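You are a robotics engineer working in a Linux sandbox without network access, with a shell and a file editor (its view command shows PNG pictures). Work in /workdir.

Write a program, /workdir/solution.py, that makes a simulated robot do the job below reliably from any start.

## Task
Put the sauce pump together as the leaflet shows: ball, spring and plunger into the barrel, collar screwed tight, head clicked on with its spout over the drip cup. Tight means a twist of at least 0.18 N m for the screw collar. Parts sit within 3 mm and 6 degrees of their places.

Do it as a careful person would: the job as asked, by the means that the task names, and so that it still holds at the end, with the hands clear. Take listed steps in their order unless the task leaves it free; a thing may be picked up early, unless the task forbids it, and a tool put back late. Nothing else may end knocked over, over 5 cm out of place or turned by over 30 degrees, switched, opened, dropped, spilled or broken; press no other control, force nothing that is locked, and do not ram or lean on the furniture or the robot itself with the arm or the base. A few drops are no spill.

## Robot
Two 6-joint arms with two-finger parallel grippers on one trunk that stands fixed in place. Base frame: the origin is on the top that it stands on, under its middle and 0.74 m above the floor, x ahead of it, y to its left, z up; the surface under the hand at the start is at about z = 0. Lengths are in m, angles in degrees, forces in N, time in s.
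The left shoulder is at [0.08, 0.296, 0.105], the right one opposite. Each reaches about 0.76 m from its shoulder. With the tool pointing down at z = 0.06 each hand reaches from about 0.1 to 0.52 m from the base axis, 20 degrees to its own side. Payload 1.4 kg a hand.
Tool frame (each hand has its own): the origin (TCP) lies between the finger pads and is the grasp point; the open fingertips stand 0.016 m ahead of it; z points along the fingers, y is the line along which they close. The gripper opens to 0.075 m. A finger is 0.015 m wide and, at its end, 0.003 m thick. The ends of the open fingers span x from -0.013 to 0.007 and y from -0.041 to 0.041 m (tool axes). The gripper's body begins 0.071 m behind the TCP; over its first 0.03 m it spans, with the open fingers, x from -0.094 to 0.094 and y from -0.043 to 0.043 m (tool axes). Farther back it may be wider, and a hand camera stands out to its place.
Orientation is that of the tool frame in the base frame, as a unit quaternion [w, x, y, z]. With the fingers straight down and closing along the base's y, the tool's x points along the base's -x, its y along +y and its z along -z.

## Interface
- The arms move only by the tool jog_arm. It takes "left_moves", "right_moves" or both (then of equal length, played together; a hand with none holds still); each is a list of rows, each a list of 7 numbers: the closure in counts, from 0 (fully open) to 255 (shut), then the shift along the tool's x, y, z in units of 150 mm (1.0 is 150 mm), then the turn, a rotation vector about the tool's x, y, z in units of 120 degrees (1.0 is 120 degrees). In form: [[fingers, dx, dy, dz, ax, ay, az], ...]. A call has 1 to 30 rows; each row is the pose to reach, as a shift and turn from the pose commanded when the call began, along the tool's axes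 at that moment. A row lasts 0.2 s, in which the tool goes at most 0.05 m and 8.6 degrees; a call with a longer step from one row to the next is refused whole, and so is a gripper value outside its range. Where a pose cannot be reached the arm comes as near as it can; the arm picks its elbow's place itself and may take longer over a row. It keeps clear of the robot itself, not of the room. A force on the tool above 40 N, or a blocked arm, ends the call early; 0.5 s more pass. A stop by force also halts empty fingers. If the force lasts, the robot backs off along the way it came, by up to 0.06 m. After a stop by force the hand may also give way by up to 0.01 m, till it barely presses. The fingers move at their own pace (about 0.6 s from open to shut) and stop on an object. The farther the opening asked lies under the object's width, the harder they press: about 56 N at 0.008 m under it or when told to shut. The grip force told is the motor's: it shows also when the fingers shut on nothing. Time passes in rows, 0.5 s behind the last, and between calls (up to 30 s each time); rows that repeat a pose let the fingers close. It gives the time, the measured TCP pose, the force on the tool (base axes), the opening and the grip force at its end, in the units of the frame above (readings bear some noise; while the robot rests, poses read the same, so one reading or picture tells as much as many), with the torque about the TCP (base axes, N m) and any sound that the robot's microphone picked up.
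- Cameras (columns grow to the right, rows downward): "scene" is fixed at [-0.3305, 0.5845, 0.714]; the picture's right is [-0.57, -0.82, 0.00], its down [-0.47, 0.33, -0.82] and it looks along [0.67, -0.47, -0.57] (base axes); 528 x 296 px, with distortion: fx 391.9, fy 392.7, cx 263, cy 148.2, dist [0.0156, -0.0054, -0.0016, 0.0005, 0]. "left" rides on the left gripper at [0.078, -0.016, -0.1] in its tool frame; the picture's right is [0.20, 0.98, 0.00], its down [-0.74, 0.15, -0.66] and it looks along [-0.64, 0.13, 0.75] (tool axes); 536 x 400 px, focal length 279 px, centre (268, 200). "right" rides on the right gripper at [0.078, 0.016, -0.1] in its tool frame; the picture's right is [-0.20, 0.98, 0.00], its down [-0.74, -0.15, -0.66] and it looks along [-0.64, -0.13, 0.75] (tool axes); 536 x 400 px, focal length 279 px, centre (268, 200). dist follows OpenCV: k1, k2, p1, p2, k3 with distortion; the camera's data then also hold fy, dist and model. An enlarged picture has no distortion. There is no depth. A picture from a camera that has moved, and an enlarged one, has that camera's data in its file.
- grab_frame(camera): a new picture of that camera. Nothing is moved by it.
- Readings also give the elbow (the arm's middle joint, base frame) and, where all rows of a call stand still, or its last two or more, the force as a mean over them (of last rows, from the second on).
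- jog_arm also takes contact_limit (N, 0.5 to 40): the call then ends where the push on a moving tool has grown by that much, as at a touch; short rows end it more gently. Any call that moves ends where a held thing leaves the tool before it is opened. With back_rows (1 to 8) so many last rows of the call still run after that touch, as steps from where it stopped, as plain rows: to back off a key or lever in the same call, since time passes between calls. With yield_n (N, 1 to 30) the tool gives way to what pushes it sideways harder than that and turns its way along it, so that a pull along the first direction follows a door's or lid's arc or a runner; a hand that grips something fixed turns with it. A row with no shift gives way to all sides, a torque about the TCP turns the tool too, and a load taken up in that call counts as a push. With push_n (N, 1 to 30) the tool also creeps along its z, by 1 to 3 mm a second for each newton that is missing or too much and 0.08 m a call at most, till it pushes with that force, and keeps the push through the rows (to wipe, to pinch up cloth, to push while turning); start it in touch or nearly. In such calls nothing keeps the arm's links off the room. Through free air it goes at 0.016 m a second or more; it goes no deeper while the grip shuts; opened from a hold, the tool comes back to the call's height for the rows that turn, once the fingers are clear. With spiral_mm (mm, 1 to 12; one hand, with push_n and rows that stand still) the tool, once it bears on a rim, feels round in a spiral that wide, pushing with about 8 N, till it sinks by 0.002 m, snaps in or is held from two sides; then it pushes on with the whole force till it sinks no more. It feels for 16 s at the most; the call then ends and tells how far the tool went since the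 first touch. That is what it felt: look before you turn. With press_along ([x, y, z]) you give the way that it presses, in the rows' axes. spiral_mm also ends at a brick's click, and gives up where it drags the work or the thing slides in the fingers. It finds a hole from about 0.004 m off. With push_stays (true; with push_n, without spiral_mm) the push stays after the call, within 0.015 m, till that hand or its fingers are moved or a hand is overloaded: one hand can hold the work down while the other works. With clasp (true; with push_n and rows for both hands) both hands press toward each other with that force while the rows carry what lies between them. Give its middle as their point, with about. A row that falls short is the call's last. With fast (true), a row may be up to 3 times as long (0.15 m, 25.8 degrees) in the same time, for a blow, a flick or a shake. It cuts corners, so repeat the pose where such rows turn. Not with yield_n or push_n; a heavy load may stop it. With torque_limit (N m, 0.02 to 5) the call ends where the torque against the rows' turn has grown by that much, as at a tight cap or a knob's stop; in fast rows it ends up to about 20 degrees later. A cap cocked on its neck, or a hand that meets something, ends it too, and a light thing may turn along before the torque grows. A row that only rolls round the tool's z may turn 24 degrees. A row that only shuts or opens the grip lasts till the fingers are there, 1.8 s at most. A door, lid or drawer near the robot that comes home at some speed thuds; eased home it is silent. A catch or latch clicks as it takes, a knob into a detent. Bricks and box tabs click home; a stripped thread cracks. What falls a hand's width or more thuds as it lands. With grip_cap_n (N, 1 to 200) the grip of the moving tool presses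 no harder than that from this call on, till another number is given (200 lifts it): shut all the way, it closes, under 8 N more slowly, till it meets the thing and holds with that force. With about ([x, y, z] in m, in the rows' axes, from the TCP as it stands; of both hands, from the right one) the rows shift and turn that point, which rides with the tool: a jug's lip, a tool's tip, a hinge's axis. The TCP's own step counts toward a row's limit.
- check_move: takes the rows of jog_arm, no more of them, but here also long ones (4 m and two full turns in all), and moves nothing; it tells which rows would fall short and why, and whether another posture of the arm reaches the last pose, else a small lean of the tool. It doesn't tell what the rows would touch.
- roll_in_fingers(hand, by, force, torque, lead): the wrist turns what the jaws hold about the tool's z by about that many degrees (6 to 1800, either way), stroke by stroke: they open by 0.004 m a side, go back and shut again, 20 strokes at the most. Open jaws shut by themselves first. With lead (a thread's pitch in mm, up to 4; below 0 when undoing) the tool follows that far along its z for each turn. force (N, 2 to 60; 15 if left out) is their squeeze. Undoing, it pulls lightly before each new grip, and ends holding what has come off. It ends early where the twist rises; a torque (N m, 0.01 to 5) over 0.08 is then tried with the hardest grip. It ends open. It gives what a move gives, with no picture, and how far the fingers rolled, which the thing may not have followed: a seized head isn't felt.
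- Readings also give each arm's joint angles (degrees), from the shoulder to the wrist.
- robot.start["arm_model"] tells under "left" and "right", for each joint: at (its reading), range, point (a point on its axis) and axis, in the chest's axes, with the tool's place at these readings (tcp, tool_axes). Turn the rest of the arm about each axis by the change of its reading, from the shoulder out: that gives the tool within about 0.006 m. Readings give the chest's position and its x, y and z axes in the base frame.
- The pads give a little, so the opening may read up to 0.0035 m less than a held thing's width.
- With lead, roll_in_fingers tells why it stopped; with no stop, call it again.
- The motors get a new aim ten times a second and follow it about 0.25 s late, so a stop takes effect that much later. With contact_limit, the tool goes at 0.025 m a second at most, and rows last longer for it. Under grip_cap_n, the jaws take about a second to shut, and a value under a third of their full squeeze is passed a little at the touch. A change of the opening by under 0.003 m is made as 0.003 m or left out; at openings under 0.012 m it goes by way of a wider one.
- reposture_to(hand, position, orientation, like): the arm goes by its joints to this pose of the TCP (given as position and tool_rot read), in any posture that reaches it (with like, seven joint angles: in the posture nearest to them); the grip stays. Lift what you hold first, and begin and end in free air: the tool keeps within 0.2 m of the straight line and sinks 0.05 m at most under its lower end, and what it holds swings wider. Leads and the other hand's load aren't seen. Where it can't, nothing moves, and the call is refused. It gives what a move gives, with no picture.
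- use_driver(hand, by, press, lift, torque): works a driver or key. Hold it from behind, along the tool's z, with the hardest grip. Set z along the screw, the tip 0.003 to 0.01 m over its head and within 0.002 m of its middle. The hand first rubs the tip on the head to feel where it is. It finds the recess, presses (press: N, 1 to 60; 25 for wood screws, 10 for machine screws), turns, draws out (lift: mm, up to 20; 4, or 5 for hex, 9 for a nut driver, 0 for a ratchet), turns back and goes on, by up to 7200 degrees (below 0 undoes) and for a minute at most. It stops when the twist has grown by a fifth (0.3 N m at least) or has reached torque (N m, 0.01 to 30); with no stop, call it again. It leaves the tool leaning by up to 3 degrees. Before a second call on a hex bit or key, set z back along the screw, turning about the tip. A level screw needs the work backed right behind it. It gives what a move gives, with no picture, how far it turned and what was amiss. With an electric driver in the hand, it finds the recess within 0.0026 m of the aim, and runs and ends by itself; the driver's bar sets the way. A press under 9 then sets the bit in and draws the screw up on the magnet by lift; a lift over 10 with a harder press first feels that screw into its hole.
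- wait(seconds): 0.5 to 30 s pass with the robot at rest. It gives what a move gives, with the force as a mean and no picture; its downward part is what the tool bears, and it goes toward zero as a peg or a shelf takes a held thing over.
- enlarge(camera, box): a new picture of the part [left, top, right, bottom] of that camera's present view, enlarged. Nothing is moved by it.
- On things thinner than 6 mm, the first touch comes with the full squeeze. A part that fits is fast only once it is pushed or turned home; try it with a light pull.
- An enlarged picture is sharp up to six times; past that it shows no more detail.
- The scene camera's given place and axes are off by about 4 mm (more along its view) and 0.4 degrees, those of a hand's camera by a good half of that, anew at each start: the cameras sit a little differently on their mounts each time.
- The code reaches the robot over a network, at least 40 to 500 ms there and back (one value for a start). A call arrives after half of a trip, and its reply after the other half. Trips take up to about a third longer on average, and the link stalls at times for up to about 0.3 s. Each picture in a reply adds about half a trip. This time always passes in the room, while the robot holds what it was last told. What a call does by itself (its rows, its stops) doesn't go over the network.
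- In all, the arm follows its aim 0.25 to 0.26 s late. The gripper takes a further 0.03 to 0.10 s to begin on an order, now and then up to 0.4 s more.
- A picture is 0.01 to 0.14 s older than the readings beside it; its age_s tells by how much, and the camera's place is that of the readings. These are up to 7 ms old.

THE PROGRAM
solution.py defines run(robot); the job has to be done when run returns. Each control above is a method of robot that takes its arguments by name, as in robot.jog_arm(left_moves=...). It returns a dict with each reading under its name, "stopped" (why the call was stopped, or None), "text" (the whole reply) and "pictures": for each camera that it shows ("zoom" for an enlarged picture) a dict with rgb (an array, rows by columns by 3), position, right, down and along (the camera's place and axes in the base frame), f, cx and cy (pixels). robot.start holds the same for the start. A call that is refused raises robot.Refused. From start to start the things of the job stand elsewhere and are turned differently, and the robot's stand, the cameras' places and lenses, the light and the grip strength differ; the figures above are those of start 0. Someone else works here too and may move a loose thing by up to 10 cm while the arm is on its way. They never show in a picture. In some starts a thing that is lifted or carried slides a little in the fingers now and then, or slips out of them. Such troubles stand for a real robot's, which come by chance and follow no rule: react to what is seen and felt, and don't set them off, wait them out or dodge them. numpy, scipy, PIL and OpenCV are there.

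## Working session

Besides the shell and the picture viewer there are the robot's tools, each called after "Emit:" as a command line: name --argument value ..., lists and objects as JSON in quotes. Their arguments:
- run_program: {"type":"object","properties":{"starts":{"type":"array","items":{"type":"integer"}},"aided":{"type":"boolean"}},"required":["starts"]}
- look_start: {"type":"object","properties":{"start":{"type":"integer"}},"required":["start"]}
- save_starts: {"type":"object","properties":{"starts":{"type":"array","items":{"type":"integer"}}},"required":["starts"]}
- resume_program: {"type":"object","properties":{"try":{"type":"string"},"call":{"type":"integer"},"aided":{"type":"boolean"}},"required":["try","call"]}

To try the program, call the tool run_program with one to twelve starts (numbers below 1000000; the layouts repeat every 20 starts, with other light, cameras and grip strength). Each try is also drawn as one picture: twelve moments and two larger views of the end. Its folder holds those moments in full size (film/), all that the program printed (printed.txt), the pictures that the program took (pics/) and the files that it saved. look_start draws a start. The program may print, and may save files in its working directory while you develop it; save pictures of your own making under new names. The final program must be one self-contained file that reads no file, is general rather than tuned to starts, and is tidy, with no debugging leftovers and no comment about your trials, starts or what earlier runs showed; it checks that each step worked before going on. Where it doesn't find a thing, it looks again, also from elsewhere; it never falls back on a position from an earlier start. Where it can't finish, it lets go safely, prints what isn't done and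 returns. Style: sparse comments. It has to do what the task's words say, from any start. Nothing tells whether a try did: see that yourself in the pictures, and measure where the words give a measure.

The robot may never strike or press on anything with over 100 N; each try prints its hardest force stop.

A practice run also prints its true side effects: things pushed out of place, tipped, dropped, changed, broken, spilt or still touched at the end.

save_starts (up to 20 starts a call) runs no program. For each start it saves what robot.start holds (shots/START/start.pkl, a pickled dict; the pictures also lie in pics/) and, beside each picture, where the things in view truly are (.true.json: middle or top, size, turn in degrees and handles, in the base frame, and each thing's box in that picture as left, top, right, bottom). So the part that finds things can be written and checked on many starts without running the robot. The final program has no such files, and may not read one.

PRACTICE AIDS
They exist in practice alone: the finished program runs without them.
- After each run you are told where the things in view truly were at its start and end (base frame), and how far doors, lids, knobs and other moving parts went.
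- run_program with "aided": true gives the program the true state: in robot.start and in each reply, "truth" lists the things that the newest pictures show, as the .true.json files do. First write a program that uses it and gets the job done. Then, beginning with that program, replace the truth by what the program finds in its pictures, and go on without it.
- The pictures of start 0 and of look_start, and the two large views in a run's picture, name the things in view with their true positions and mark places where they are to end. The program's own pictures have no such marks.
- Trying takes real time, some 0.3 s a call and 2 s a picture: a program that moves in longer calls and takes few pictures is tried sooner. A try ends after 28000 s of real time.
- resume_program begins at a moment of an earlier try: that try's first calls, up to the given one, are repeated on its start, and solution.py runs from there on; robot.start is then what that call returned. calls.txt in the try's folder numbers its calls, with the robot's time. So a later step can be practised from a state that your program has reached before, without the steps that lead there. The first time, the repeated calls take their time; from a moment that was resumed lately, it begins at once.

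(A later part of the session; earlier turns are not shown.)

```bash
cd /workdir && cat src/j_run.py src/i_job.py
```

```text
# ---------------------------------------------------------------- the job

PITCH = 3.2 * MM
TIGHT = 0.4
LIFT = 0.045
ATTEMPTS = 7


class Job(Hands):
    def __init__(self, robot):
        super().__init__(robot)
        self.tight, self.luckless = False, None

    def choose(self, name):
        """A move that takes the part to its place, or else to a stage from where it can be; and that stage."""
        place, start = PLACES[name], self.scene.poses[name]
        stop = max(place.stop, 0)
        goal, travel = raised(self.seat(name), stop), place.entry + place.run_up - stop
        beside, above, _, _ = self.offset(name)
        lift = max(place.entry + place.run_up - above, place.run_up) if beside < 0.02 else LIFT
        for arms in ([self.other(self.luckless)], [self.luckless]) if self.luckless else [self.arms]:
            move = self.plan(arms, name, start, goal, lift, travel)
            if move:
                return move, None
            for stage in itertools.islice(self.stages(name, start), 0, 600, 7):
                if self.plan(arms, name, stage, goal, LIFT, travel):
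                    move = self.plan(self.arms, name, start, stage, lift, STANDOFF)
                    if move:
                        return move, stage
        self.lose(name)
        raise Setback(f"no grasp serves for the {name}")

    def carry(self, name):
        move, stage = self.choose(name)
        self.grasp(name, move)
        arm = move.arm
        arm.slide(raised(arm.tool(), move.lift), 0.004)
        self.feel(arm)
        if stage is not None:
            return self.set_down(arm, stage)
        self.bring(name, move)
        self.insert(name, move)
        if name == "head":
            self.press(move)
        self.let_go(arm)
        self.check(name, 0.01 if name == "collar" else 0)

    def check(self, name, height=0, afresh=False):
        """Looks whether the part is at that height over its seat; it counts as lost if it is not seen there."""
        scene = self.scene
        released = scene.poses[name]
        scene.poses[name] = expected = turned_like(raised(self.seat(name), height), released)
        if name == "head":
            scene.poses[name] = expected = self.seat(name)
        points = self.points(name, low={"barrel": 0.1, "plunger": 0.06}.get(name, -1))
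        doubt = Doubt(spread(1.2, 2.5, 2, 3), {"spring": 90, "head": 15}.get(name, 0.01))
        for dip in (15, 28, 40) if name in HIDDEN else (25, 40) if afresh else (0, 25):
            shots = self.look(points, [name], dip * DEG) if dip else [self.shoot(arm, points) for arm in self.arms]
            scene.poses[name] = expected
            self.fit_pump(shots, (2, 1.5, 1))
            scene.refit(shots, name, doubt)
            self.fit_pump(shots, (1, 0.7, 0.5), **{name: doubt})
            if scene.share(name) > HIDDEN.get(name, SURE):
                return
        scene.poses[name] = released
        self.lose(name)

    def press(self, move):
        """Pushes the held head straight down until it clicks."""
        arm = move.arm
        q, point = arm.joints(self.tool_at("head", move, 0)), apply(arm.grip, (0, 0, 0.01))
        for force in (4, 8, 12, 16, 20, 24, 28, 32, 35):
            arm.send([arm.pressing(q, force, point)] * 2)
            if any(sound in str(arm.reply.get("heard")) for sound in ("snap", "click")):
                break
        arm.send([arm.pressing(q, share * force, point) for share in (0.8, 0.6, 0.4, 0.2, 0, 0)])

    def settle_head(self):
        """Turns the head on the stem until its spout is over the cup's seat, and presses it home."""
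        move = self.plan(self.arms, "head", self.scene.poses["head"], self.seat("head"), STANDOFF, 0)
        if not move:
            raise Setback("no grasp serves to turn the head")
        self.grasp("head", move)
        arm, T = move.arm, self.scene.poses["head"]
        move.attitude = self.upright("head", move)
        arm.follow([arm.joints(P @ inv(arm.grip)) for P in line(T, self.seat("head"), angle=3 * DEG)])
        self.press(move)
        self.let_go(arm)
        self.check("head")

    def plan_strokes(self):
        """The arm, the tilt and the azimuths that give the longest strokes on the collar."""
        handling, options = HANDLING["collar"], []
        ends = [shift(*T[:3, 3]) for T in (self.scene.poses["collar"], self.seat("collar"))]
        for arm, tilt in itertools.product(self.arms, np.array([32, 26, 38, 20]) * DEG):
            arm.refresh()
            room = self.room(arm, (*self.built, "collar"), alone=True)

            def serves(azimuth):
                grasp = handling.grasp(azimuth, tilt, handling.heights[0])
                return rate(room, [(T @ grasp, width, None) for T in ends for width in (handling.width, WIDEST)])

            bearing = heading(ends[0][:3, 3] - SHOULDER[arm.hand])
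            back, ahead = (list(itertools.takewhile(serves, bearing + way * np.arange(0, 56, 5) * DEG)) for way in (1, -1))
            options.append((arm, tilt, back[::-1] + ahead[1:]))
        best = max(options, key=lambda option: len(option[2]))
        if len(best[2]) < 7:
            raise Setback("there is no room to turn the collar")
        return best

    def screw(self):
        """Turns the collar down stroke by stroke. The light grip slips long before anything could strip."""
        arm, tilt, azimuths = self.plan_strokes()
        handling, seat, height = HANDLING["collar"], self.seat("collar")[:3, 3], self.offset("collar")[1]

        def tool(azimuth):
            return shift(*seat + max(height, 0) * UP) @ handling.grasp(azimuth, tilt, handling.heights[0])

        def swing_to(start, end):
            arm.follow([arm.joints(tool(a)) for a in np.linspace(start, end, 2 + int(abs(end - start) / (7 * DEG)))])

        def turn(azimuths):
            arm.send([arm.pressing(arm.joints(tool(a)), 4, handling.pad) for a in azimuths])
            return arm.torque[2]

        middle = at = azimuths[len(azimuths) // 2]
        self.park(self.other(arm))
        self.travel(arm, arm.joints(tool(at) @ shift(0, 0, -0.04)), (*self.built, "collar"))
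        arm.fingers(WIDEST - 2 * MM)
        arm.slide(tool(at))
        twist, first = 0, 1
        for _ in range(int(5 * 2 * np.pi / (azimuths[1] - azimuths[-1]))):
            swing_to(at, azimuths[first - 1])
            arm.step(tool(azimuths[first]), handling.pad)
            arm.held, arm.grip = "collar", inv(arm.tool()) @ raised(self.seat("collar"), max(height, 0))
            arm.fingers(0, 15)
            self.feel(arm)
            if twist < TIGHT / 2:
                at, twist = azimuths[-1], turn(azimuths[first + 1:])
                height -= PITCH * (azimuths[first] - at) / (2 * np.pi)
            else:
                for at in azimuths[first + 1:]:
                    twist = turn([at])
                    self.tight = twist > TIGHT
                    if self.tight:
                        break
            arm.relax()
            arm.held = None
            arm.fingers(WIDEST - 2 * MM)
            if self.tight:
                break
        swing_to(at, middle)
        self.back_off(arm, "collar", tool(middle) @ shift(0, 0, -0.04))
        self.check("collar")

    def on_pump(self, name):
        """Whether the part has been caught by its place, if not yet made fast."""
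        if name not in self.scene.poses:
            return False
        beside, above, tilt, _ = self.offset(name)
        return beside < 5 * MM and above < PLACES[name].caught and tilt < 9 * DEG

    def seated(self, name):
        if name not in self.scene.poses:
            return False
        beside, above, tilt, turn = self.offset(name)
        slack = 2.5 if name in HIDDEN else 1
        return max(beside / (5 * MM), abs(above) / (2.5 * MM), tilt / (4.5 * DEG), turn / (3.5 * DEG)) < slack

    def advance(self, name):
        """Does the next thing that the part needs."""
        if "jar" in self.lost:
            before = self.lost["jar"]
            self.find("jar", [before])
            for part in set(self.built[1:]) & set(self.scene.poses):
                self.scene.poses[part] = self.scene.poses["jar"] @ inv(before) @ self.scene.poses[part]
        if name in self.lost:
            self.find(name, [self.seat(name), self.lost[name]])
        elif self.done(name):
            self.check(name, afresh=True)
        elif name == "collar" and self.on_pump(name):
            self.tight = False
            self.screw()
        elif name == "head" and self.on_pump(name):
            self.settle_head()
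        else:
            self.carry(name)

    def recover(self):
        """Frees the hands after a setback."""
        for arm in self.arms:
            name = arm.held
            if name:
                self.scene.poses[name] = arm.tool() @ arm.grip
                holding = abs(arm.width - HANDLING[name].width) < 4.5 * MM
                if holding and "jar" not in self.lost and self.on_pump(name) and name not in HIDDEN:
                    self.let_go(arm)
                elif holding:
                    self.luckless = arm
                    self.back_off(arm, name, raised(arm.tool(), 0.03))
                    self.set_down(arm)
                else:
                    arm.held = None
                    self.back_off(arm, name, raised(arm.tool(), 0.04))
                self.lose(name)

    def done(self, name):
        hands_free = not any(arm.held for arm in self.arms)
        return hands_free and "jar" not in self.lost and self.seated(name) and (self.tight or name != "collar")

    def install(self, name, action):
        """Begins with the action, and goes on until the part is in its place."""
        setbacks, self.luckless = 0, None
        for _ in range(2 * ATTEMPTS):
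            try:
                self.recover()
                action(name)
                if self.done(name):
                    return self.built.append(name)
            except (Setback, self.robot.Refused) as trouble:
                print(f"Setback: {trouble}")
                setbacks += 1
                if setbacks == ATTEMPTS:
                    break
            action = self.advance
        raise Setback(f"the {name} could not be put in its place")

    def assemble(self):
        for name in PARTS:
            self.install(name, self.advance)
        # These two move at a touch, so they get a last look.
        for name in ("head", "cup"):
            self.built.remove(name)
            self.install(name, partial(self.check, afresh=True))

    def withdraw(self):
        """Lets go of everything and takes the hands clear."""
        for action in [self.recover] + [partial(self.park, arm) for arm in self.arms]:
            try:
                action()
            except (Setback, self.robot.Refused) as trouble:
                print(f"Setback: {trouble}")


def run(robot):
    job = Job(robot)
    try:
        job.take_stock()
        job.assemble()
    except (Setback, robot.Refused) as trouble:
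        print(f"Giving up: {trouble}")
    job.withdraw()
    missing = [name for name in PARTS if name not in job.built]
    print("Not done: " + ", ".join(missing) if missing else "The pump is together.")
# ---------------------------------------------------------------- handling the parts

class Place:
    """Where a part goes: into a mouth of its host, by some depth.

    The other heights count from the seat: where the part enters, where it can no longer fall beside,
    and where the hand stops. The run-up begins above the entry. A part that goes over the stem
    has the height of its hole.
    """

    def __init__(self, host, mouth, depth, entry, caught, stop, play=0.6, hole=0, run_up=22):
        self.host, self.mouth = host, np.array(mouth) * MM
        self.depth, self.entry, self.caught, self.stop, self.play, self.hole, self.run_up = (
            np.array([depth, entry, caught, stop, play, hole, run_up]) * MM)


PLACES = {
    "lid": Place("jar", (0, 0, 108), 8, entry=8, caught=3.5, stop=-7),
    "barrel": Place("lid", (0, 0, 34), 105, entry=105, caught=80, stop=-3, play=1),
    "ball": Place("barrel", (0, 0, 119), 113, entry=117, caught=125, stop=117, play=1.5),
    "spring": Place("barrel", (0, 0, 119), 107, entry=107, caught=92, stop=74, play=1),
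    "plunger": Place("barrel", (0, 0, 119), 47, entry=47, caught=22, stop=-2, play=1),
    "collar": Place("barrel", (0, 0, 119), 29, entry=95, caught=13.5, stop=3, hole=33),
    "ring": Place("collar", (0, 0, 36), 0, entry=59, caught=40, stop=6, hole=3),
    "head": Place("plunger", (0, 0, 113), 13.5, entry=13.5, caught=11.7, stop=0, hole=3),
    "cup": Place("jar", (0, -101.3, 11.7), 6.3, entry=6.5, caught=3, stop=-7, run_up=13),
}
SETTLED = Doubt(spread(0.8, 0.3, 0.15, 0.5))
CREEPING = np.array([0.3, 0.3, 0, 0.1, 0.1, 0.1])


class Hands(Bench):
    """Takes parts and puts them in their places."""

    def seat(self, name):
        """The pose in which the part belongs."""
        place = PLACES[name]
        mouth = apply(self.scene.poses[place.host], place.mouth)
        return pose(rz(heading(self.scene.poses["jar"][:3, 0])), mouth - place.depth * UP)

    def offset(self, name):
        """How far the part is beside and above its seat, and how far it is tilted and turned."""
        T, seat = self.scene.poses[name], self.seat(name)
        T = max((T @ flip for flip in HANDLING[name].flips), key=lambda T: T[2, 2])
        if name == "ball":
            T = pose(p=apply(T, shape_of(name).middle) - shape_of(name).middle)
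        step = between(turned_like(seat, T, HANDLING[name].period), T)
        return norm(step[:2]), step[2], norm(step[3:5]), abs(step[5])

    def plan(self, arms, name, start, goal, lift, travel):
        """The best move of one of the arms, or None."""
        moves = []
        for arm in arms:
            arm.refresh()
            near = (*BOARDS, *self.built)
            moves.append(plan_move(arm, name, start, goal, self.room(arm, near, (name,), True), lift, travel))
        return min(filter(None, moves), key=lambda move: move.cost, default=None)

    def stages(self, name, near):
        """Resting poses for the part on free spots of the bench, the nearest first."""
        shape, relief = shape_of(name), self.scene.relief(name)
        lying = {"barrel": 88, "plunger": 93, "spring": 90}
        attitudes = leaning(lying[name], 45) if name in lying else turns(45, 360 if name == "head" else 45)
        places = np.array(list(itertools.product(np.arange(0.18, 0.45, 0.035), np.arange(-0.4, 0.41, 0.035))))
        others = self.scene.bodies(name, *BOARDS)
        for place, R in itertools.product(places[np.argsort(norm(places - near[:2, 3], axis=1))], attitudes):
            T = self.scene.resting(name, R, place[None], relief)[0]
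            if np.ptp(relief(apply(T, shape.skin * 1.2))) == 0 and gap(apply(T, shape.skin), others, 0.04) >= 0.035:
                yield T

    def grasp(self, name, move):
        arm, scene, handling = move.arm, self.scene, HANDLING[name]
        near, standoff = (name, *BOARDS, *self.built), min(STANDOFF, move.lift)
        scene.poses[name] = move.start
        self.park(self.other(arm))
        if arm.width > move.opening + 3 * MM:
            arm.fingers(move.opening)
        self.travel(arm, arm.joints(raised(move.start @ move.take, standoff)), near)
        if arm.width < move.opening - 3 * MM:
            arm.fingers(move.opening)
        shot, fixed = self.shoot(arm, self.points(name)), [other for other in self.landmarks() if other != name]
        scene.adjust([shot], {}, (2, 1.5, 1), fixed)
        doubt = Doubt(spread(2.5, 0.7, 2, 3), 30 if name == "spring" else 0.01)
        scene.refit([shot], name, doubt)
        scene.adjust([shot], {name: doubt}, (1, 0.7, 0.5), fixed)
        if scene.share(name) < SURE:
            scene.refuted[name].append(apply(move.start, shape_of(name).middle))
            self.lose(name)
            raise Setback(f"the {name} is not where it was")
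        tool = turned_like(scene.poses[name], move.start, handling.period) @ move.take
        q = arm.joints(tool)
        if joint_room(q) < 0 or self.room(arm, near).clearance(q, move.opening) < 0:
            raise Setback(f"the {name} needs another grasp")
        for share in (0.85, 0.5):
            arm.slide(raised(tool, share * standoff))
        for share in (0.34, 0.2, 0.09, 0):
            if norm(arm.step(raised(tool, share * standoff), handling.pad)) > 8 * MM:
                arm.relax()
                self.back_off(arm, name, raised(arm.tool(), standoff))
                self.lose(name)
                raise Setback(f"the fingers do not get round the {name}")
        arm.held, arm.grip = name, inv(arm.tool()) @ scene.poses[name]
        arm.fingers(0, handling.squeeze)
        arm.grip = inv(arm.tool()) @ scene.poses[name]
        arm.grip[1, 3] -= apply(arm.grip, apply(move.take, handling.pad))[1]
        self.feel(arm)

    def feel(self, arm):
        if abs(arm.width - HANDLING[arm.held].width) > 4.5 * MM:
            raise Setback(f"the fingers do not hold the {arm.held}")

    def let_go(self, arm):
        name, handling = arm.held, HANDLING[arm.held]
        self.scene.poses[name] = arm.tool() @ arm.grip
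        arm.relax()
        arm.fingers(max(arm.width, handling.width) + min(handling.spare))
        arm.held = None
        # Over the cup, the spout is in the way.
        self.back_off(arm, name, raised(arm.tool() @ shift(0, 0, -0.025), -0.005 if name == "cup" else 0.018))

    def set_down(self, arm, *stages):
        """Lays the held part down at the first stage that the hand can reach."""
        name, handling = arm.held, HANDLING[arm.held]
        near = (*BOARDS, *self.built)
        room = self.room(arm, near)
        for stage in itertools.chain(stages, self.stages(name, arm.tool())):
            for above, R in itertools.product((0, 6 * MM), turns(360 // handling.copies)):
                tool = raised(stage, above) @ pose(R) @ inv(arm.grip)
                if rate(room, [(raised(tool, height), handling.width + 0.012, None) for height in (0, STANDOFF)]):
                    self.travel(arm, arm.joints(raised(tool, STANDOFF)), near)
                    arm.slide(raised(tool, 15 * MM))
                    for height in np.array([10, 6, 3, 0, -3]) * MM:
                        arm.step(raised(tool, height), handling.pad, CREEPING)
                    return self.let_go(arm)
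        raise Setback(f"there is no place to lay the {name} down")

    def fit_pump(self, shots, reaches, **others):
        pump = {name: FLAT if name == "jar" else SETTLED for name in self.built if name not in HIDDEN}
        if "plunger" in pump:
            pump["plunger"] = Doubt(spread(0.5, 1, 2, 0.1), pivot=(0, 0, 0.015))
        self.scene.adjust(shots, {**pump, **others}, reaches, BOARDS)
        good, seen = sum(self.scene.support[name] for name in pump)
        if good < 0.4 * seen:
            self.lose("jar")
            raise Setback("the pump is not where it was")

    def sight(self, arm, name, slips):
        """Measures the held part against the pump with both cameras; slips tell how far it may have slid, in mm."""
        scene = self.scene
        self.feel(arm)
        scene.poses[name] = arm.tool() @ arm.grip
        upper = [self.points(name, low=0.06)] if name in ("barrel", "plunger") else []
        shots = [self.shoot(arm, self.joint_region(name), *upper), self.shoot(self.other(arm), self.joint_region(name))]
        self.fit_pump(shots, (2, 1.5, 1))
        tool, fits = arm.tool(), []
        for slip in slips:
            scene.poses[name] = tool @ arm.grip
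            slip *= 0.45 if name == "ball" else 1
            doubt = Doubt(np.r_[np.array([slip, 0.3 + slip / 5, slip]) * MM, np.array([0.4, 2, 0.4]) * slip * DEG],
                          20 * slip if name == "spring" else 0.01, tool[:3, :3], apply(inv(arm.grip), HANDLING[name].pad))
            fits.append((scene.refit(shots, name, doubt), scene.poses[name], doubt))
            if fits[-1][0] > 0.7:
                break
        _, scene.poses[name], doubt = max(fits, key=lambda fit: fit[0])
        self.fit_pump(shots, (1, 0.7, 0.5), **{name: doubt})
        if scene.share(name) < SEEN:
            raise Setback(f"the {name} has shifted in the fingers")
        arm.grip = inv(arm.tool()) @ scene.poses[name]

    def joint_region(self, name, depth=0.025):
        """Points round the part's lower end and what lies beneath it."""
        low = self.points(name, high=0.03)
        return np.vstack([low, low - min(depth, low[:, 2].min()) * UP])

    def bring(self, name, move):
        """Carries the part over its place and has the other hand's camera watch."""
        arm, watcher = move.arm, self.other(move.arm)
        move.attitude = self.upright(name, move)
        self.travel(arm, arm.joints(self.tool_at(name, move, PLACES[name].entry + PLACES[name].run_up)), (*BOARDS, *self.built))
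        self.scene.poses[name] = arm.tool() @ arm.grip
        own_view = unit(self.scene.poses[name][:3, 3] - (arm.tool() @ arm.mount)[:3, 3])
        q = self.viewpoint(watcher, self.joint_region(name, 0.07), (name, *self.built), 22 * DEG, [own_view])
        if q is not None:
            self.travel(watcher, q)
        self.sight(arm, name, (3, 7, 12))

    def upright(self, name, move):
        """The tool's orientation in which the part stands as it should."""
        grip = move.arm.grip
        return (turned_like(self.seat(name), move.goal @ move.put @ grip, HANDLING[name].period) @ inv(grip))[:3, :3]

    def lead(self, name, move, height):
        """The point of the held part that has to keep to the way in, and where it belongs at that height."""
        place, seat = PLACES[name], self.seat(name)[:3, 3]
        along = place.hole or max(0, place.entry - height)
        if place.hole:
            stem = self.scene.poses["plunger"]
            top = apply(stem, (0, 0, 0.105))
            share = np.clip((seat[2] + height + along - top[2] + 0.045) / 0.03, 0, 1) if name == "collar" else 1
            level = min(seat[2] + height + along, top[2])
            seat[:2] += share * (top + stem[:3, 2] * (level - top[2]) - seat)[:2]
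        return apply(move.arm.grip, (0, 0, along)), seat + (height + along) * UP

    def tool_at(self, name, move, height):
        point, goal = self.lead(name, move, height)
        return pose(move.attitude, goal - move.attitude @ point)

    def step(self, name, move, height, gains=STEERING):
        return move.arm.step(self.tool_at(name, move, height), self.lead(name, move, height)[0], gains)

    def line_up(self, name, move, level):
        """Brings the part just above that height. The joints only steer finely while they keep moving one way."""
        arm, place = move.arm, PLACES[name]
        for _ in range(3):
            move.attitude = self.upright(name, move)
            for share in (1, 0.68):
                arm.slide(self.tool_at(name, move, level + share * place.run_up), 0.005)
            for share in (0.55, 0.43, 0.32):
                self.step(name, move, level + share * place.run_up)
            self.sight(arm, name, (1.2, 5))
            if norm(between(pose(move.attitude), pose(self.upright(name, move)))) < 1.5 * DEG:
                for share in (0.23, 0.14, 0.07, 0.02):
                    if norm(self.step(name, move, level + share * place.run_up)[:2]) < place.play and share < 0.2:
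                        return

    def lower(self, name, move, level):
        """Goes straight down from that height until something is in the way; returns the height reached."""
        height, reached, stop = level + 1 * MM, level + 5 * MM, PLACES[name].stop
        while True:
            height = max(stop, height - (2.5 * MM if height > level - 8 * MM else 5 * MM))
            before, reached = reached, height - self.step(name, move, height, CREEPING)[2]
            if height == stop or reached - height > (8 if before - reached < 1.5 * MM else 13) * MM:
                return reached

    def wiggle(self, name, move, level):
        """Feels round for the way in with a light push."""
        arm, T = move.arm, self.tool_at(name, move, level - 4 * MM)
        offsets = np.vstack([circle(3 * MM, 0, 6), circle(5.5 * MM, 0, 9), np.zeros((2, 3))])
        path = [arm.joints(shift(*offset) @ T) for offset in offsets]
        if min(map(joint_room, path)) > 0:
            arm.send([q + arm.trim for q in path])

    def insert(self, name, move):
        level, caught = PLACES[name].entry, PLACES[name].caught
        for _ in range(3):
            self.line_up(name, move, level)
            level = self.lower(name, move, level)
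            if level >= caught:
                self.wiggle(name, move, level)
                level = self.lower(name, move, level - 3 * MM)
            if level < caught:
                return
            move.arm.relax()
        raise Setback(f"the {name} does not go in")
```

```bash
cd /workdir && cat src/g_plan.py src/h_bench.py src/f_arm.py
```

```text
# ---------------------------------------------------------------- planning

class Room:
    """How much room an arm has among the things."""

    def __init__(self, arm, loose, close, other_arm, floor):
        """The fingers are meant to come near the close bodies and the table."""
        self.arm, self.loose, self.close, self.other_arm, self.floor = arm, loose, close, other_arm, floor
        self.trunk = [(link_shape(0), pose(p=SHOULDER[hand])) for hand in SIDE] + [(link_shape("mast"), np.eye(4))]
        self.loose += self.trunk

    def beside(self, shape, T):
        """The room that is left with one more close body."""
        room = copy.copy(self)
        room.close = self.close + [(shape, T)]
        return room

    def leeway(self, q):
        """How far the hand is from where the robot, going by its readings, holds it off itself."""
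        links = frames(self.arm.hand, q)
        palm = apply(links[-1], palm_shape(SIDE[self.arm.hand]).skin)
        return gap(palm, self.trunk + link_bodies(links)[1:2], 0.039) - 0.009

    def clearance(self, q, width, load=None):
        links = self.arm.frames(q)
        hand = hand_bodies(self.arm.hand, links[-1], width)
        fingers = skin_of(hand[:2])
        tips = (fingers - links[-1][:3, 3]) @ links[-1][:3, 2] > -0.02
        bulk = np.vstack([fingers[~tips], skin_of(hand[2:] + link_bodies(links)[2:])])
        fingers = fingers[tips]
        if load:
            fingers = np.vstack([fingers, apply(links[-1] @ load[1], load[0].skin)])
        near = min(gap(fingers, self.close), fingers[:, 2].min() - self.floor) + 6 * MM * bool(self.close)
        apart = min(gap(np.vstack([fingers, bulk]), self.other_arm, 0.045) - 0.015, self.leeway(q))
        return min(near, apart, gap(fingers, self.loose), gap(bulk, self.loose + self.close), bulk[:, 2].min() - self.floor)


def route(room, start, goal, width, load, rng):
    """Corners of a clear path in joint space."""
    arm = room.arm
    ends = [(arm.frames(q)[-1][:3, 3], room.clearance(q, width, load) - 1 * MM) for q in (start, goal)]
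    weights = np.array([0.4, 0.4, 0.35, 0.25, 0.2, 0.12])

    def spare(q):
        place = arm.frames(q)[-1][:3, 3]
        need = min(0.016, *(least + widening * norm(place - end) for end, least in ends))
        return room.clearance(q, width, load) - need

    def clear(a, b):
        length, gone = abs(b - a) @ weights + 1e-9, 0
        while gone < length:
            left = spare(b + (a - b) * gone / length)
            if left < 0:
                return False
            gone += left + 0.008
        return True

    def toward_anywhere(tree):
        q = start + (goal - start) * rng.uniform(-0.1, 1.1) + rng.normal(size=6) * np.array([15, 20, 20, 25, 12, 20]) * DEG
        branch = min(tree, key=lambda b: abs(b[-1] - q) @ weights)
        return branch, branch[-1] + (q - branch[-1]) * min(1, 0.12 / (abs(q - branch[-1]) @ weights))

    def nudge(tree):
        branch = tree[int(len(tree) * rng.uniform() ** 0.5)]
        return branch, arm.joints(twisted(arm.frames(branch[-1])[-1], rng.normal(size=6) * spread(25, 12, 5, 12)))

    trees = [[[start]], [[goal]]]
    for attempt in range(2000):
        widening = 0.15 if attempt < 400 else 0.05
        smaller = attempt % 2 if attempt % 6 < 2 else int(len(trees[1]) < len(trees[0]))
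        own, other = trees[smaller], trees[1 - smaller]
        branch, target = (nudge if rng.uniform() < 0.5 else toward_anywhere)(own) if attempt else (own[0], start)
        if attempt and joint_room(target) < 2 * DEG or not clear(branch[-1], target):
            continue
        own.append(branch + [target])
        meeting = min(other, key=lambda b: abs(b[-1] - target) @ weights)
        if clear(target, meeting[-1]):
            path = (own[-1] + meeting[::-1])[::-1 if smaller else 1]
            corners = [path.pop(0)]
            while path:
                far = next(i for i in reversed(range(len(path))) if i == 0 or clear(corners[-1], path[i]))
                corners.append(path[far])
                del path[:far + 1]
            return corners
    raise Setback(f"no clear way for the {arm.hand} arm")


class Handling:
    """How a part is held: its width, the heights on its axis that may lie at the pad's point, and the squeeze."""

    def __init__(self, width, heights, squeeze, pad=(-2, 0, 8), copies=24, length=None, spare=(22, 12)):
        self.width, self.heights, self.pad, self.spare = (np.array(v) * MM for v in (width, heights, pad, spare))
        self.squeeze, self.copies, self.period = squeeze, copies, 2 * np.pi / copies * (copies < 24)
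        self.flips = [np.eye(4)] + ([pose(rx(np.pi), (0, 0, length * MM))] if length else [])

    def grasp(self, azimuth, tilt, height):
        return pose(pointing(azimuth, tilt), (0, 0, height)) @ pose(p=-self.pad)


HANDLING = {
    "lid": Handling(41, [26], 40, copies=4),
    "barrel": Handling(39, [115], 30),
    "ball": Handling(14, [7], 15, pad=(2.5, 0, 12.3), spare=(7,)),
    "spring": Handling(22, [48, 40], 12, length=60),
    "plunger": Handling(12, [70, 85], 25),
    "collar": Handling(52, [26, 30], 40),
    "ring": Handling(26, [10], 15, pad=(0, 0, 10), length=12),
    "head": Handling(38, [21], 50, copies=1),
    "cup": Handling(52, [21], 12),
}
TILTS = np.array([5, 12, 20, 26, 32, 38, 45, 52, 60, 70, 80, 90, 98]) * DEG
STANDOFF = 0.035


def rate(room, stops):
    """The cost of going through the stops (tool pose, opening, load), or None if it cannot be done."""
    path = [room.arm.joints(T) for T, _, _ in stops]
    spare = min(joint_room(q) for q in path)
    if spare < 2.5 * DEG:
        return None
    clearance = 0.014
    for q, (_, width, load) in zip(path, stops):
        clearance = min(clearance, room.clearance(q, width, load))
        if clearance < 3.5 * MM:
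            return None
    return 3 * DEG / min(spare, 15 * DEG) + 5 * MM / clearance + 0.3 * abs(path[0][4]) + 0.15 * abs(path[0][5])


class Move:
    """A way to take a part from where it is to a goal."""

    def __init__(self, cost, arm, start, take, goal, put, opening, lift):
        self.cost, self.arm, self.opening, self.lift = cost, arm, opening, lift
        self.start, self.take, self.goal, self.put = start, take, goal, put


def ways_to_take(arm, name, start, tilt, height, room, lift):
    """Maps the step of the azimuth to the cost and the opening."""
    handling, found = HANDLING[name], {}
    for k in range(24):
        tool = start @ handling.grasp(k * 15 * DEG, tilt, height)
        for extra in handling.spare:
            opening = min(handling.width + extra, WIDEST)
            stops = [(raised(tool, h), width, None) for h in (0, 0.015) for width in (opening, handling.width)]
            cost = rate(room, stops + [(raised(tool, lift), opening, None)])
            if cost is not None:
                found[k] = cost + 8 * MM / extra, opening
                break
    return found


def ways_to_put(arm, name, goal, tilt, height, room, travel, steps):
    handling, found = HANDLING[name], {}
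    for k in steps:
        tool = goal @ handling.grasp(k * 15 * DEG, tilt, height)
        stops = [(tool, handling.width + 0.01, None)] + [(raised(tool, h * travel), handling.width, None) for h in (0.5, 1)]
        cost = rate(room, stops)
        if cost is not None:
            found[k] = cost
    return found


def plan_move(arm, name, start, goal, room, lift, travel):
    """The cheapest grasp that serves at both ends, or None."""
    handling, best = HANDLING[name], None
    stride, taking = 24 // handling.copies, room.beside(shape_of(name), start)
    for tilt, height, flip in itertools.product(TILTS, handling.heights, handling.flips):
        toll = 0.8 * tilt + 0.2 * (height != handling.heights[0])
        if best and toll + 1.4 > best.cost:
            break
        takes = ways_to_take(arm, name, start @ flip, tilt, height, taking, lift)
        steps = {(k + turn) % 24 for k in takes for turn in range(0, 24, stride)}
        puts = ways_to_put(arm, name, goal, tilt, height, room, travel, steps)
        for (k, (cost, opening)), (j, more) in itertools.product(takes.items(), puts.items()):
            if (j - k) % stride == 0 and (not best or cost + more + toll < best.cost):
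                grasps = [handling.grasp(i * 15 * DEG, tilt, height) for i in (k, j)]
                best = Move(cost + more + toll, arm, start @ flip, grasps[0], goal, grasps[1], opening, lift)
    return best


# ---------------------------------------------------------------- looking and getting about

# Bearing toward the middle, reach, height, twist and tilt of a hand.
PARKED = (-8, 0.19, 0.2, 0, 20)
SURVEY = [(-10, 0.25, 0.19, -40, 10), (10, 0.17, 0.18, -40, 10), (32, 0.17, 0.17, 0, 3), (60, 0.17, 0.18, -40, 10),
          (68, 0.17, 0.17, 0, 3), (55, 0.25, 0.23, -35, 32), (50, 0.31, 0.19, 15, 10), (25, 0.3, 0.19, 0, 10),
          (20, 0.24, 0.23, 40, 32)]


TALLEST = {"barrel": 0.125, "plunger": 0.125, "spring": 0.07, "jar": 0.125}
# Shares of a thing's edges that have to be found; less shows through the jar and the barrel.
SEEN, SURE = 0.5, 0.6
HIDDEN = {"ball": 0.42, "spring": 0.31}


def station(hand, bearing, reach, height, twist, tilt):
    bearing, twist = -SIDE[hand] * bearing * DEG, -SIDE[hand] * twist * DEG
    place = SHOULDER[hand] * [1, 1, 0] + rz(bearing) @ (reach, 0, height)
    return joints_for(hand, pose(pointing(bearing + twist, tilt * DEG), place))


def joint_steps(corners, step=4 * DEG):
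    return [q for a, b in zip(corners, corners[1:]) for q in np.linspace(a, b, int(abs(b - a).max() / step) + 2)[1:]]


class Bench:
    """Both arms among the things."""

    def __init__(self, robot):
        self.robot, self.scene = robot, Scene()
        self.arms = [Arm(robot, hand) for hand in SIDE]
        self.built, self.lost = ["jar"], {}

    def other(self, arm):
        return self.arms[1 - self.arms.index(arm)]

    def points(self, name, low=-1, high=1):
        """Points on a thing, between two heights of its own."""
        skin = shape_of(name).skin
        return apply(self.scene.poses[name], skin[(skin[:, 2] >= low) & (skin[:, 2] <= high)])

    def landmarks(self):
        pump = [] if "jar" in self.lost else self.built
        return [name for name in (*BOARDS, *pump) if name in self.scene.poses and name not in HIDDEN]

    def shoot(self, arm, *regions):
        """Takes a picture, and an enlargement of each set of points."""
        shot = Shot(arm, self.other(arm), self.robot.grab_frame(camera=arm.hand)["pictures"][arm.hand])
        wide = shot.images[0]
        for points in regions:
            pixels = wide.project(points[wide.contains(points)])
            if len(pixels):
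                size = wide.size * np.clip(((np.ptp(pixels, axis=0) + 24) / wide.size).max(), 1 / 6, 1)
                corner = np.clip((pixels.min(0) + pixels.max(0) - size) / 2, 0, wide.size - size)
                if size[0] < 0.7 * wide.size[0]:
                    reply = self.robot.enlarge(camera=arm.hand, box=[int(v) for v in (*corner, *(corner + size))])
                    shot.images.append(Image(shot, reply["pictures"]["zoom"]))
        self.scene.register(shot, self.landmarks())
        return shot

    def room(self, arm, close=(), without=(), alone=False):
        without = (*without, arm.held)
        near = [(shape_of(name), T) for name, T in self.scene.poses.items() if name in close and name not in without]
        floor = 0 if close else max((TALLEST.get(name, 0.04) for name in self.lost), default=0)
        berth = [(shape_of("berth of the spout"), self.scene.poses["head"])] if "head" in self.built else []
        return Room(arm, self.scene.bodies(*close, *without) + berth, near, [] if alone else self.other(arm).bodies(), floor)

    def travel(self, arm, q, close=()):
        if q is None:
            raise Setback(f"the {arm.hand} arm cannot reach")
        arm.refresh()
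        load = arm.held and (shape_of(arm.held), arm.grip)
        if abs(q - arm.q).max() > 1.5 * DEG:
            room = self.room(arm, close)
            path = joint_steps(route(room, arm.q, q, arm.width, load, self.scene.rng), (3 if load else 4.5) * DEG)
            rows = [3 if room.clearance(q, arm.width, load) < 0.014 else 1 for q in path]
            arm.follow([q for a, b, n in zip([arm.q] + path, path, rows) for q in np.linspace(a, b, n + 1)[1:]])

    def back_off(self, arm, name, T):
        """Slides from the part's place toward T, as far as the arm reaches and has room."""
        arm.refresh()
        room = self.room(arm, (*BOARDS, *self.built), (name,))
        least = min(room.clearance(arm.q, arm.width) - 2 * MM, 4 * MM)
        path = list(itertools.takewhile(lambda q: joint_room(q) > 0 and room.clearance(q, arm.width) > least,
                                        map(arm.joints, line(arm.tool(), T, 0.008))))
        if path:
            arm.follow(path)

    def park(self, arm):
        self.travel(arm, station(arm.hand, *PARKED))
        if not arm.held and arm.opening < WIDEST:
            arm.fingers(WIDEST)

    def survey(self):
        """Pictures of the whole bench, from high above the things."""
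        shots = []
        for arm in self.arms:
            arm.follow(joint_steps([arm.q, joints_for(arm.hand, pose(pointing(0, 13 * DEG), (*arm.reading[:2, 3], 0.19)))]))
        for arm in self.arms:
            for place in SURVEY:
                arm.follow(joint_steps([arm.q, station(arm.hand, *place)]))
                shots.append(self.shoot(arm))
            arm.follow(joint_steps([arm.q, station(arm.hand, *PARKED)]))
        return shots

    def viewpoint(self, arm, points, subjects, dip, unlike=()):
        """Joint angles from which the camera sees the points well and not along the given directions, or None."""
        middle = (points.min(0) + points.max(0)) / 2
        bearing, room = heading(middle - SHOULDER[arm.hand]), self.room(arm)
        points = points[::1 + len(points) // 60]
        screens = self.scene.bodies(*subjects) + self.other(arm).bodies()
        usual = itertools.product(range(-45, 46, 15), range(10, 80, 13), (0.17, 0.2, 0.24, 0.28, 0.33, 0.4), (-24, -12, 5), [0])
        unusual = self.scene.rng.uniform((-80, 10, 0.15, -25, -30), (80, 88, 0.42, 20, 30), (4000, 5))
        for views in (usual, unusual):
            options = []
            for turn, down, distance, nod, glance in np.array(list(views)) * (DEG, DEG, 1, DEG, DEG):
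                view = rz(bearing + turn) @ ry(down)[:, 0]
                R = pointing(bearing + turn + glance - SIDE[arm.hand] * 8 * DEG, 49 * DEG - down - nod)
                tool = pose(R, middle - distance * view - R @ arm.mount[:3, 3])
                q = arm.joints(tool)
                if joint_room(q) > 4 * DEG:
                    camera = tool @ arm.mount
                    local = apply(inv(camera), points)
                    unseen = (abs(local[:, :2]) > local[:, 2:] * (0.9, 0.66)).any(1)
                    unseen |= hidden(camera[:3, 3], points, screens + hand_bodies(arm.hand, tool, arm.width), 3 * MM)
                    alike = max(((view @ direction) ** 2 for direction in unlike), default=0)
                    options.append((distance / 0.1 + abs(down - dip) + 0.3 * abs(turn) + 3 * unseen.mean() + 1.5 * alike, q))
            for _, q in sorted(options, key=lambda option: option[0]):
                if room.clearance(q, arm.width) > 0.018:
                    return q

    def look(self, points, subjects=(), dip=50 * DEG):
        """Shots of the points from two sides."""
        middle, shots, views = points.mean(0), [], []
        near, far = sorted(self.arms, key=lambda arm: norm(SHOULDER[arm.hand] - middle))
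        for arm in (near, far, near):
            if len(shots) < 2 and (arm is near or norm(SHOULDER[arm.hand] - middle) < 0.48):
                self.park(self.other(arm))
                q = self.viewpoint(arm, points, subjects, dip, views)
                if q is not None:
                    self.travel(arm, q)
                    shots.append(self.shoot(arm, points))
                    views.append(unit(middle - shots[-1].camera[:3, 3]))
        if shots:
            self.scene.adjust(shots, {}, (2, 1.5, 1), self.landmarks())
        return shots

    def lose(self, name):
        self.lost[name] = self.scene.poses.pop(name, self.lost.get(name))

    def confirm(self, name, T, shots):
        """Looks closely at a likely place of a lost thing; tells whether it is there."""
        scene, doubt, middle = self.scene, LOOSE if name in PARTS else FLAT, apply(T, shape_of(name).middle)
        close = self.look(apply(T, shape_of(name).skin), self.built)
        if close:
            scene.poses[name] = scene.search(close, name, middle[:2] + [[-0.035], [0.035]], [T], 4)[0]
            scene.refit(close, name, Doubt(spread(1.5, 1, 2, 2), 90 if name in ("spring", "head") else 0.01))
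            scene.adjust(close, {name: doubt}, (1.5, 1, 0.7, 0.5))
            if scene.share(name) > SURE and scene.support[name][1] > 40:
                del self.lost[name]
                return True
            del scene.poses[name]
        scene.refuted[name].append(middle)
        shots += close
        return False

    def locate(self, name, shots, area, hints=(), tries=3):
        """Finds a lost thing in the shots; tells whether it did."""
        tried = []
        for T in self.scene.search(shots, name, area, hints, 12):
            middle = apply(T, shape_of(name).middle)
            if len(tried) < tries and all(norm(middle - other) > 0.025 for other in tried):
                if self.confirm(name, T, shots):
                    return True
                tried.append(middle)
        return False

    def find(self, name, hints=()):
        """Looks for a lost thing, first round the place where it was and then all over the bench."""
        shots = []
        for area in (area_round(self.lost[name], 0.14), BENCH, BENCH):
            counts = np.ceil((area[1] - area[0]) / 0.29).astype(int)
            for cell in itertools.product(*map(range, counts)):
                spot = area[0] + (area[1] - area[0]) * (np.add(cell, 0.5) + self.scene.rng.uniform(-0.15, 0.15, 2)) / counts
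                shots += self.look(np.vstack([circle(0.12, 0.02, at=spot), circle(0.06, 0.02, at=spot)]), dip=62 * DEG)
            if shots and self.locate(name, shots, area, hints):
                return
        raise Setback(f"the {name} is nowhere to be seen")

    def take_stock(self):
        """Surveys the bench, calibrates the arms and finds the parts."""
        scene, shots = self.scene, self.survey()
        scene.calibrate(shots)
        areas = {name: np.clip(BENCH, (0, -0.03), 1) if name in ("lid", "barrel", "plunger") else np.clip(BENCH, -1, (1, 0.15))
                 for name in PARTS}
        for name in ("lid", "plunger", "collar", "head", "ring", "cup"):
            scene.poses[name] = scene.search(shots, name, areas[name], count=5)[0]
        scene.adjust(shots, {name: LOOSE if name in PARTS else FLAT for name in scene.poses if name != "leaflet"},
                     (2, 1.5, 1, 1), learn=True)
        scene.adjust(shots, {"leaflet": FLAT}, (4, 3, 2))
        for name in PARTS:
            if name not in scene.poses or scene.share(name) < SEEN:
                self.lost[name] = scene.poses.pop(name, pose(p=(*areas[name].mean(0), 0)))
        for name in sorted(self.lost, key=lambda name: -TALLEST.get(name, 0)):
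            for shot in shots:
                shot.images[0].ignore(scene.bodies(*["leaflet"] * (name == "barrel")))
            self.locate(name, shots, areas[name], tries=5)


# ---------------------------------------------------------------- moving an arm

WIDEST = 0.075
STEERING = np.array([0.7, 0.7, 0.6, 0.35, 0.35, 0.35])


class Arm(ArmModel):
    """Moves one soft arm by joint steps, making up for the friction in its joints."""
    PLAY = np.array([0.2, 0.55, 0.55, 0.5, 0.2, 0.25]) * DEG
    STIFFNESS = np.array([80, 80, 80, 10, 10, 10.0])

    def __init__(self, robot, hand):
        super().__init__(hand, robot.start)
        self.robot, self.opening = robot, WIDEST
        self.aim, self.trim = self.q.copy(), np.zeros(6)
        self.held, self.grip = None, None

    def send(self, aims, **options):
        """Plays the commanded joint angles as rows."""
        closure = float(np.clip(255 * (1 - self.opening / WIDEST), 0, 255))
        poses, last = [], forward(self.hand, self.aim)
        for q in aims:
            poses += line(poses[-1] if poses else last, forward(self.hand, q), 0.045, 8 * DEG)
        for first in range(0, len(poses), 30):
            steps = [between(np.eye(4), inv(last) @ T) for T in poses[first:first + 30]]
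            rows = [[closure, *(step / np.repeat([0.15, 120 * DEG], 3)).tolist()] for step in steps]
            self.reply = self.robot.jog_arm(**{self.hand + "_moves": rows}, **options)
            self.read(self.reply)
            last = poses[first + len(rows) - 1]
            if self.reply["stopped"]:
                self.aim, self.trim = self.q.copy(), np.zeros(6)
                raise Setback(f"the {self.hand} arm was stopped: {self.reply['stopped']}")
        self.aim = aims[-1]

    def follow(self, path):
        """Goes through the joint angles in free air, leading each joint by its play."""
        if any(q is None for q in path):
            raise Setback(f"the {self.hand} arm cannot reach")
        aims, previous = [], self.q
        for q in path:
            self.trim = np.clip(self.trim + 3 * (q - previous), -self.PLAY, self.PLAY)
            aims.append(q + self.trim)
            previous = q
        self.send(aims)
        self.trim = np.clip(self.aim - self.q, -self.PLAY, self.PLAY)
        self.aim = self.q + self.trim

    def path_to(self, T, length=0.008):
        """Joint angles along the straight line to the true pose T."""
        self.refresh()
        path = [self.joints(P) for P in line(self.tool(), T, length, 4 * DEG)]
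        if min(joint_room(q) for q in path) < 0:
            raise Setback(f"the {self.hand} arm cannot reach")
        return path

    def slide(self, T, length=0.008):
        self.follow(self.path_to(T, length))

    def step(self, T, point=(0, 0, 0), gains=STEERING):
        """One short step of a steady motion. Returns what the point misses by, which also trims the next step."""
        self.send([self.path_to(T)[-1] + self.trim])
        tool = self.tool()
        miss = np.r_[apply(T, point) - apply(tool, point), between(tool, T)[3:]]
        self.trim += np.linalg.solve(jacobian(self.frames(self.q), apply(tool, point)), gains * miss)
        return miss[:3]

    def pressing(self, q, force, point):
        """The command under which the point of the hand presses straight down with this force at q."""
        links = self.frames(q)
        return q - force * jacobian(links, apply(links[-1], point))[2] / self.STIFFNESS

    def relax(self):
        self.trim = np.zeros(6)
        self.send([self.q.copy()] * 2)

    def fingers(self, opening, force=None):
        self.opening = min(opening, WIDEST)
        self.send([self.aim] * 2, **({"grip_cap_n": force} if force else {}))
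```

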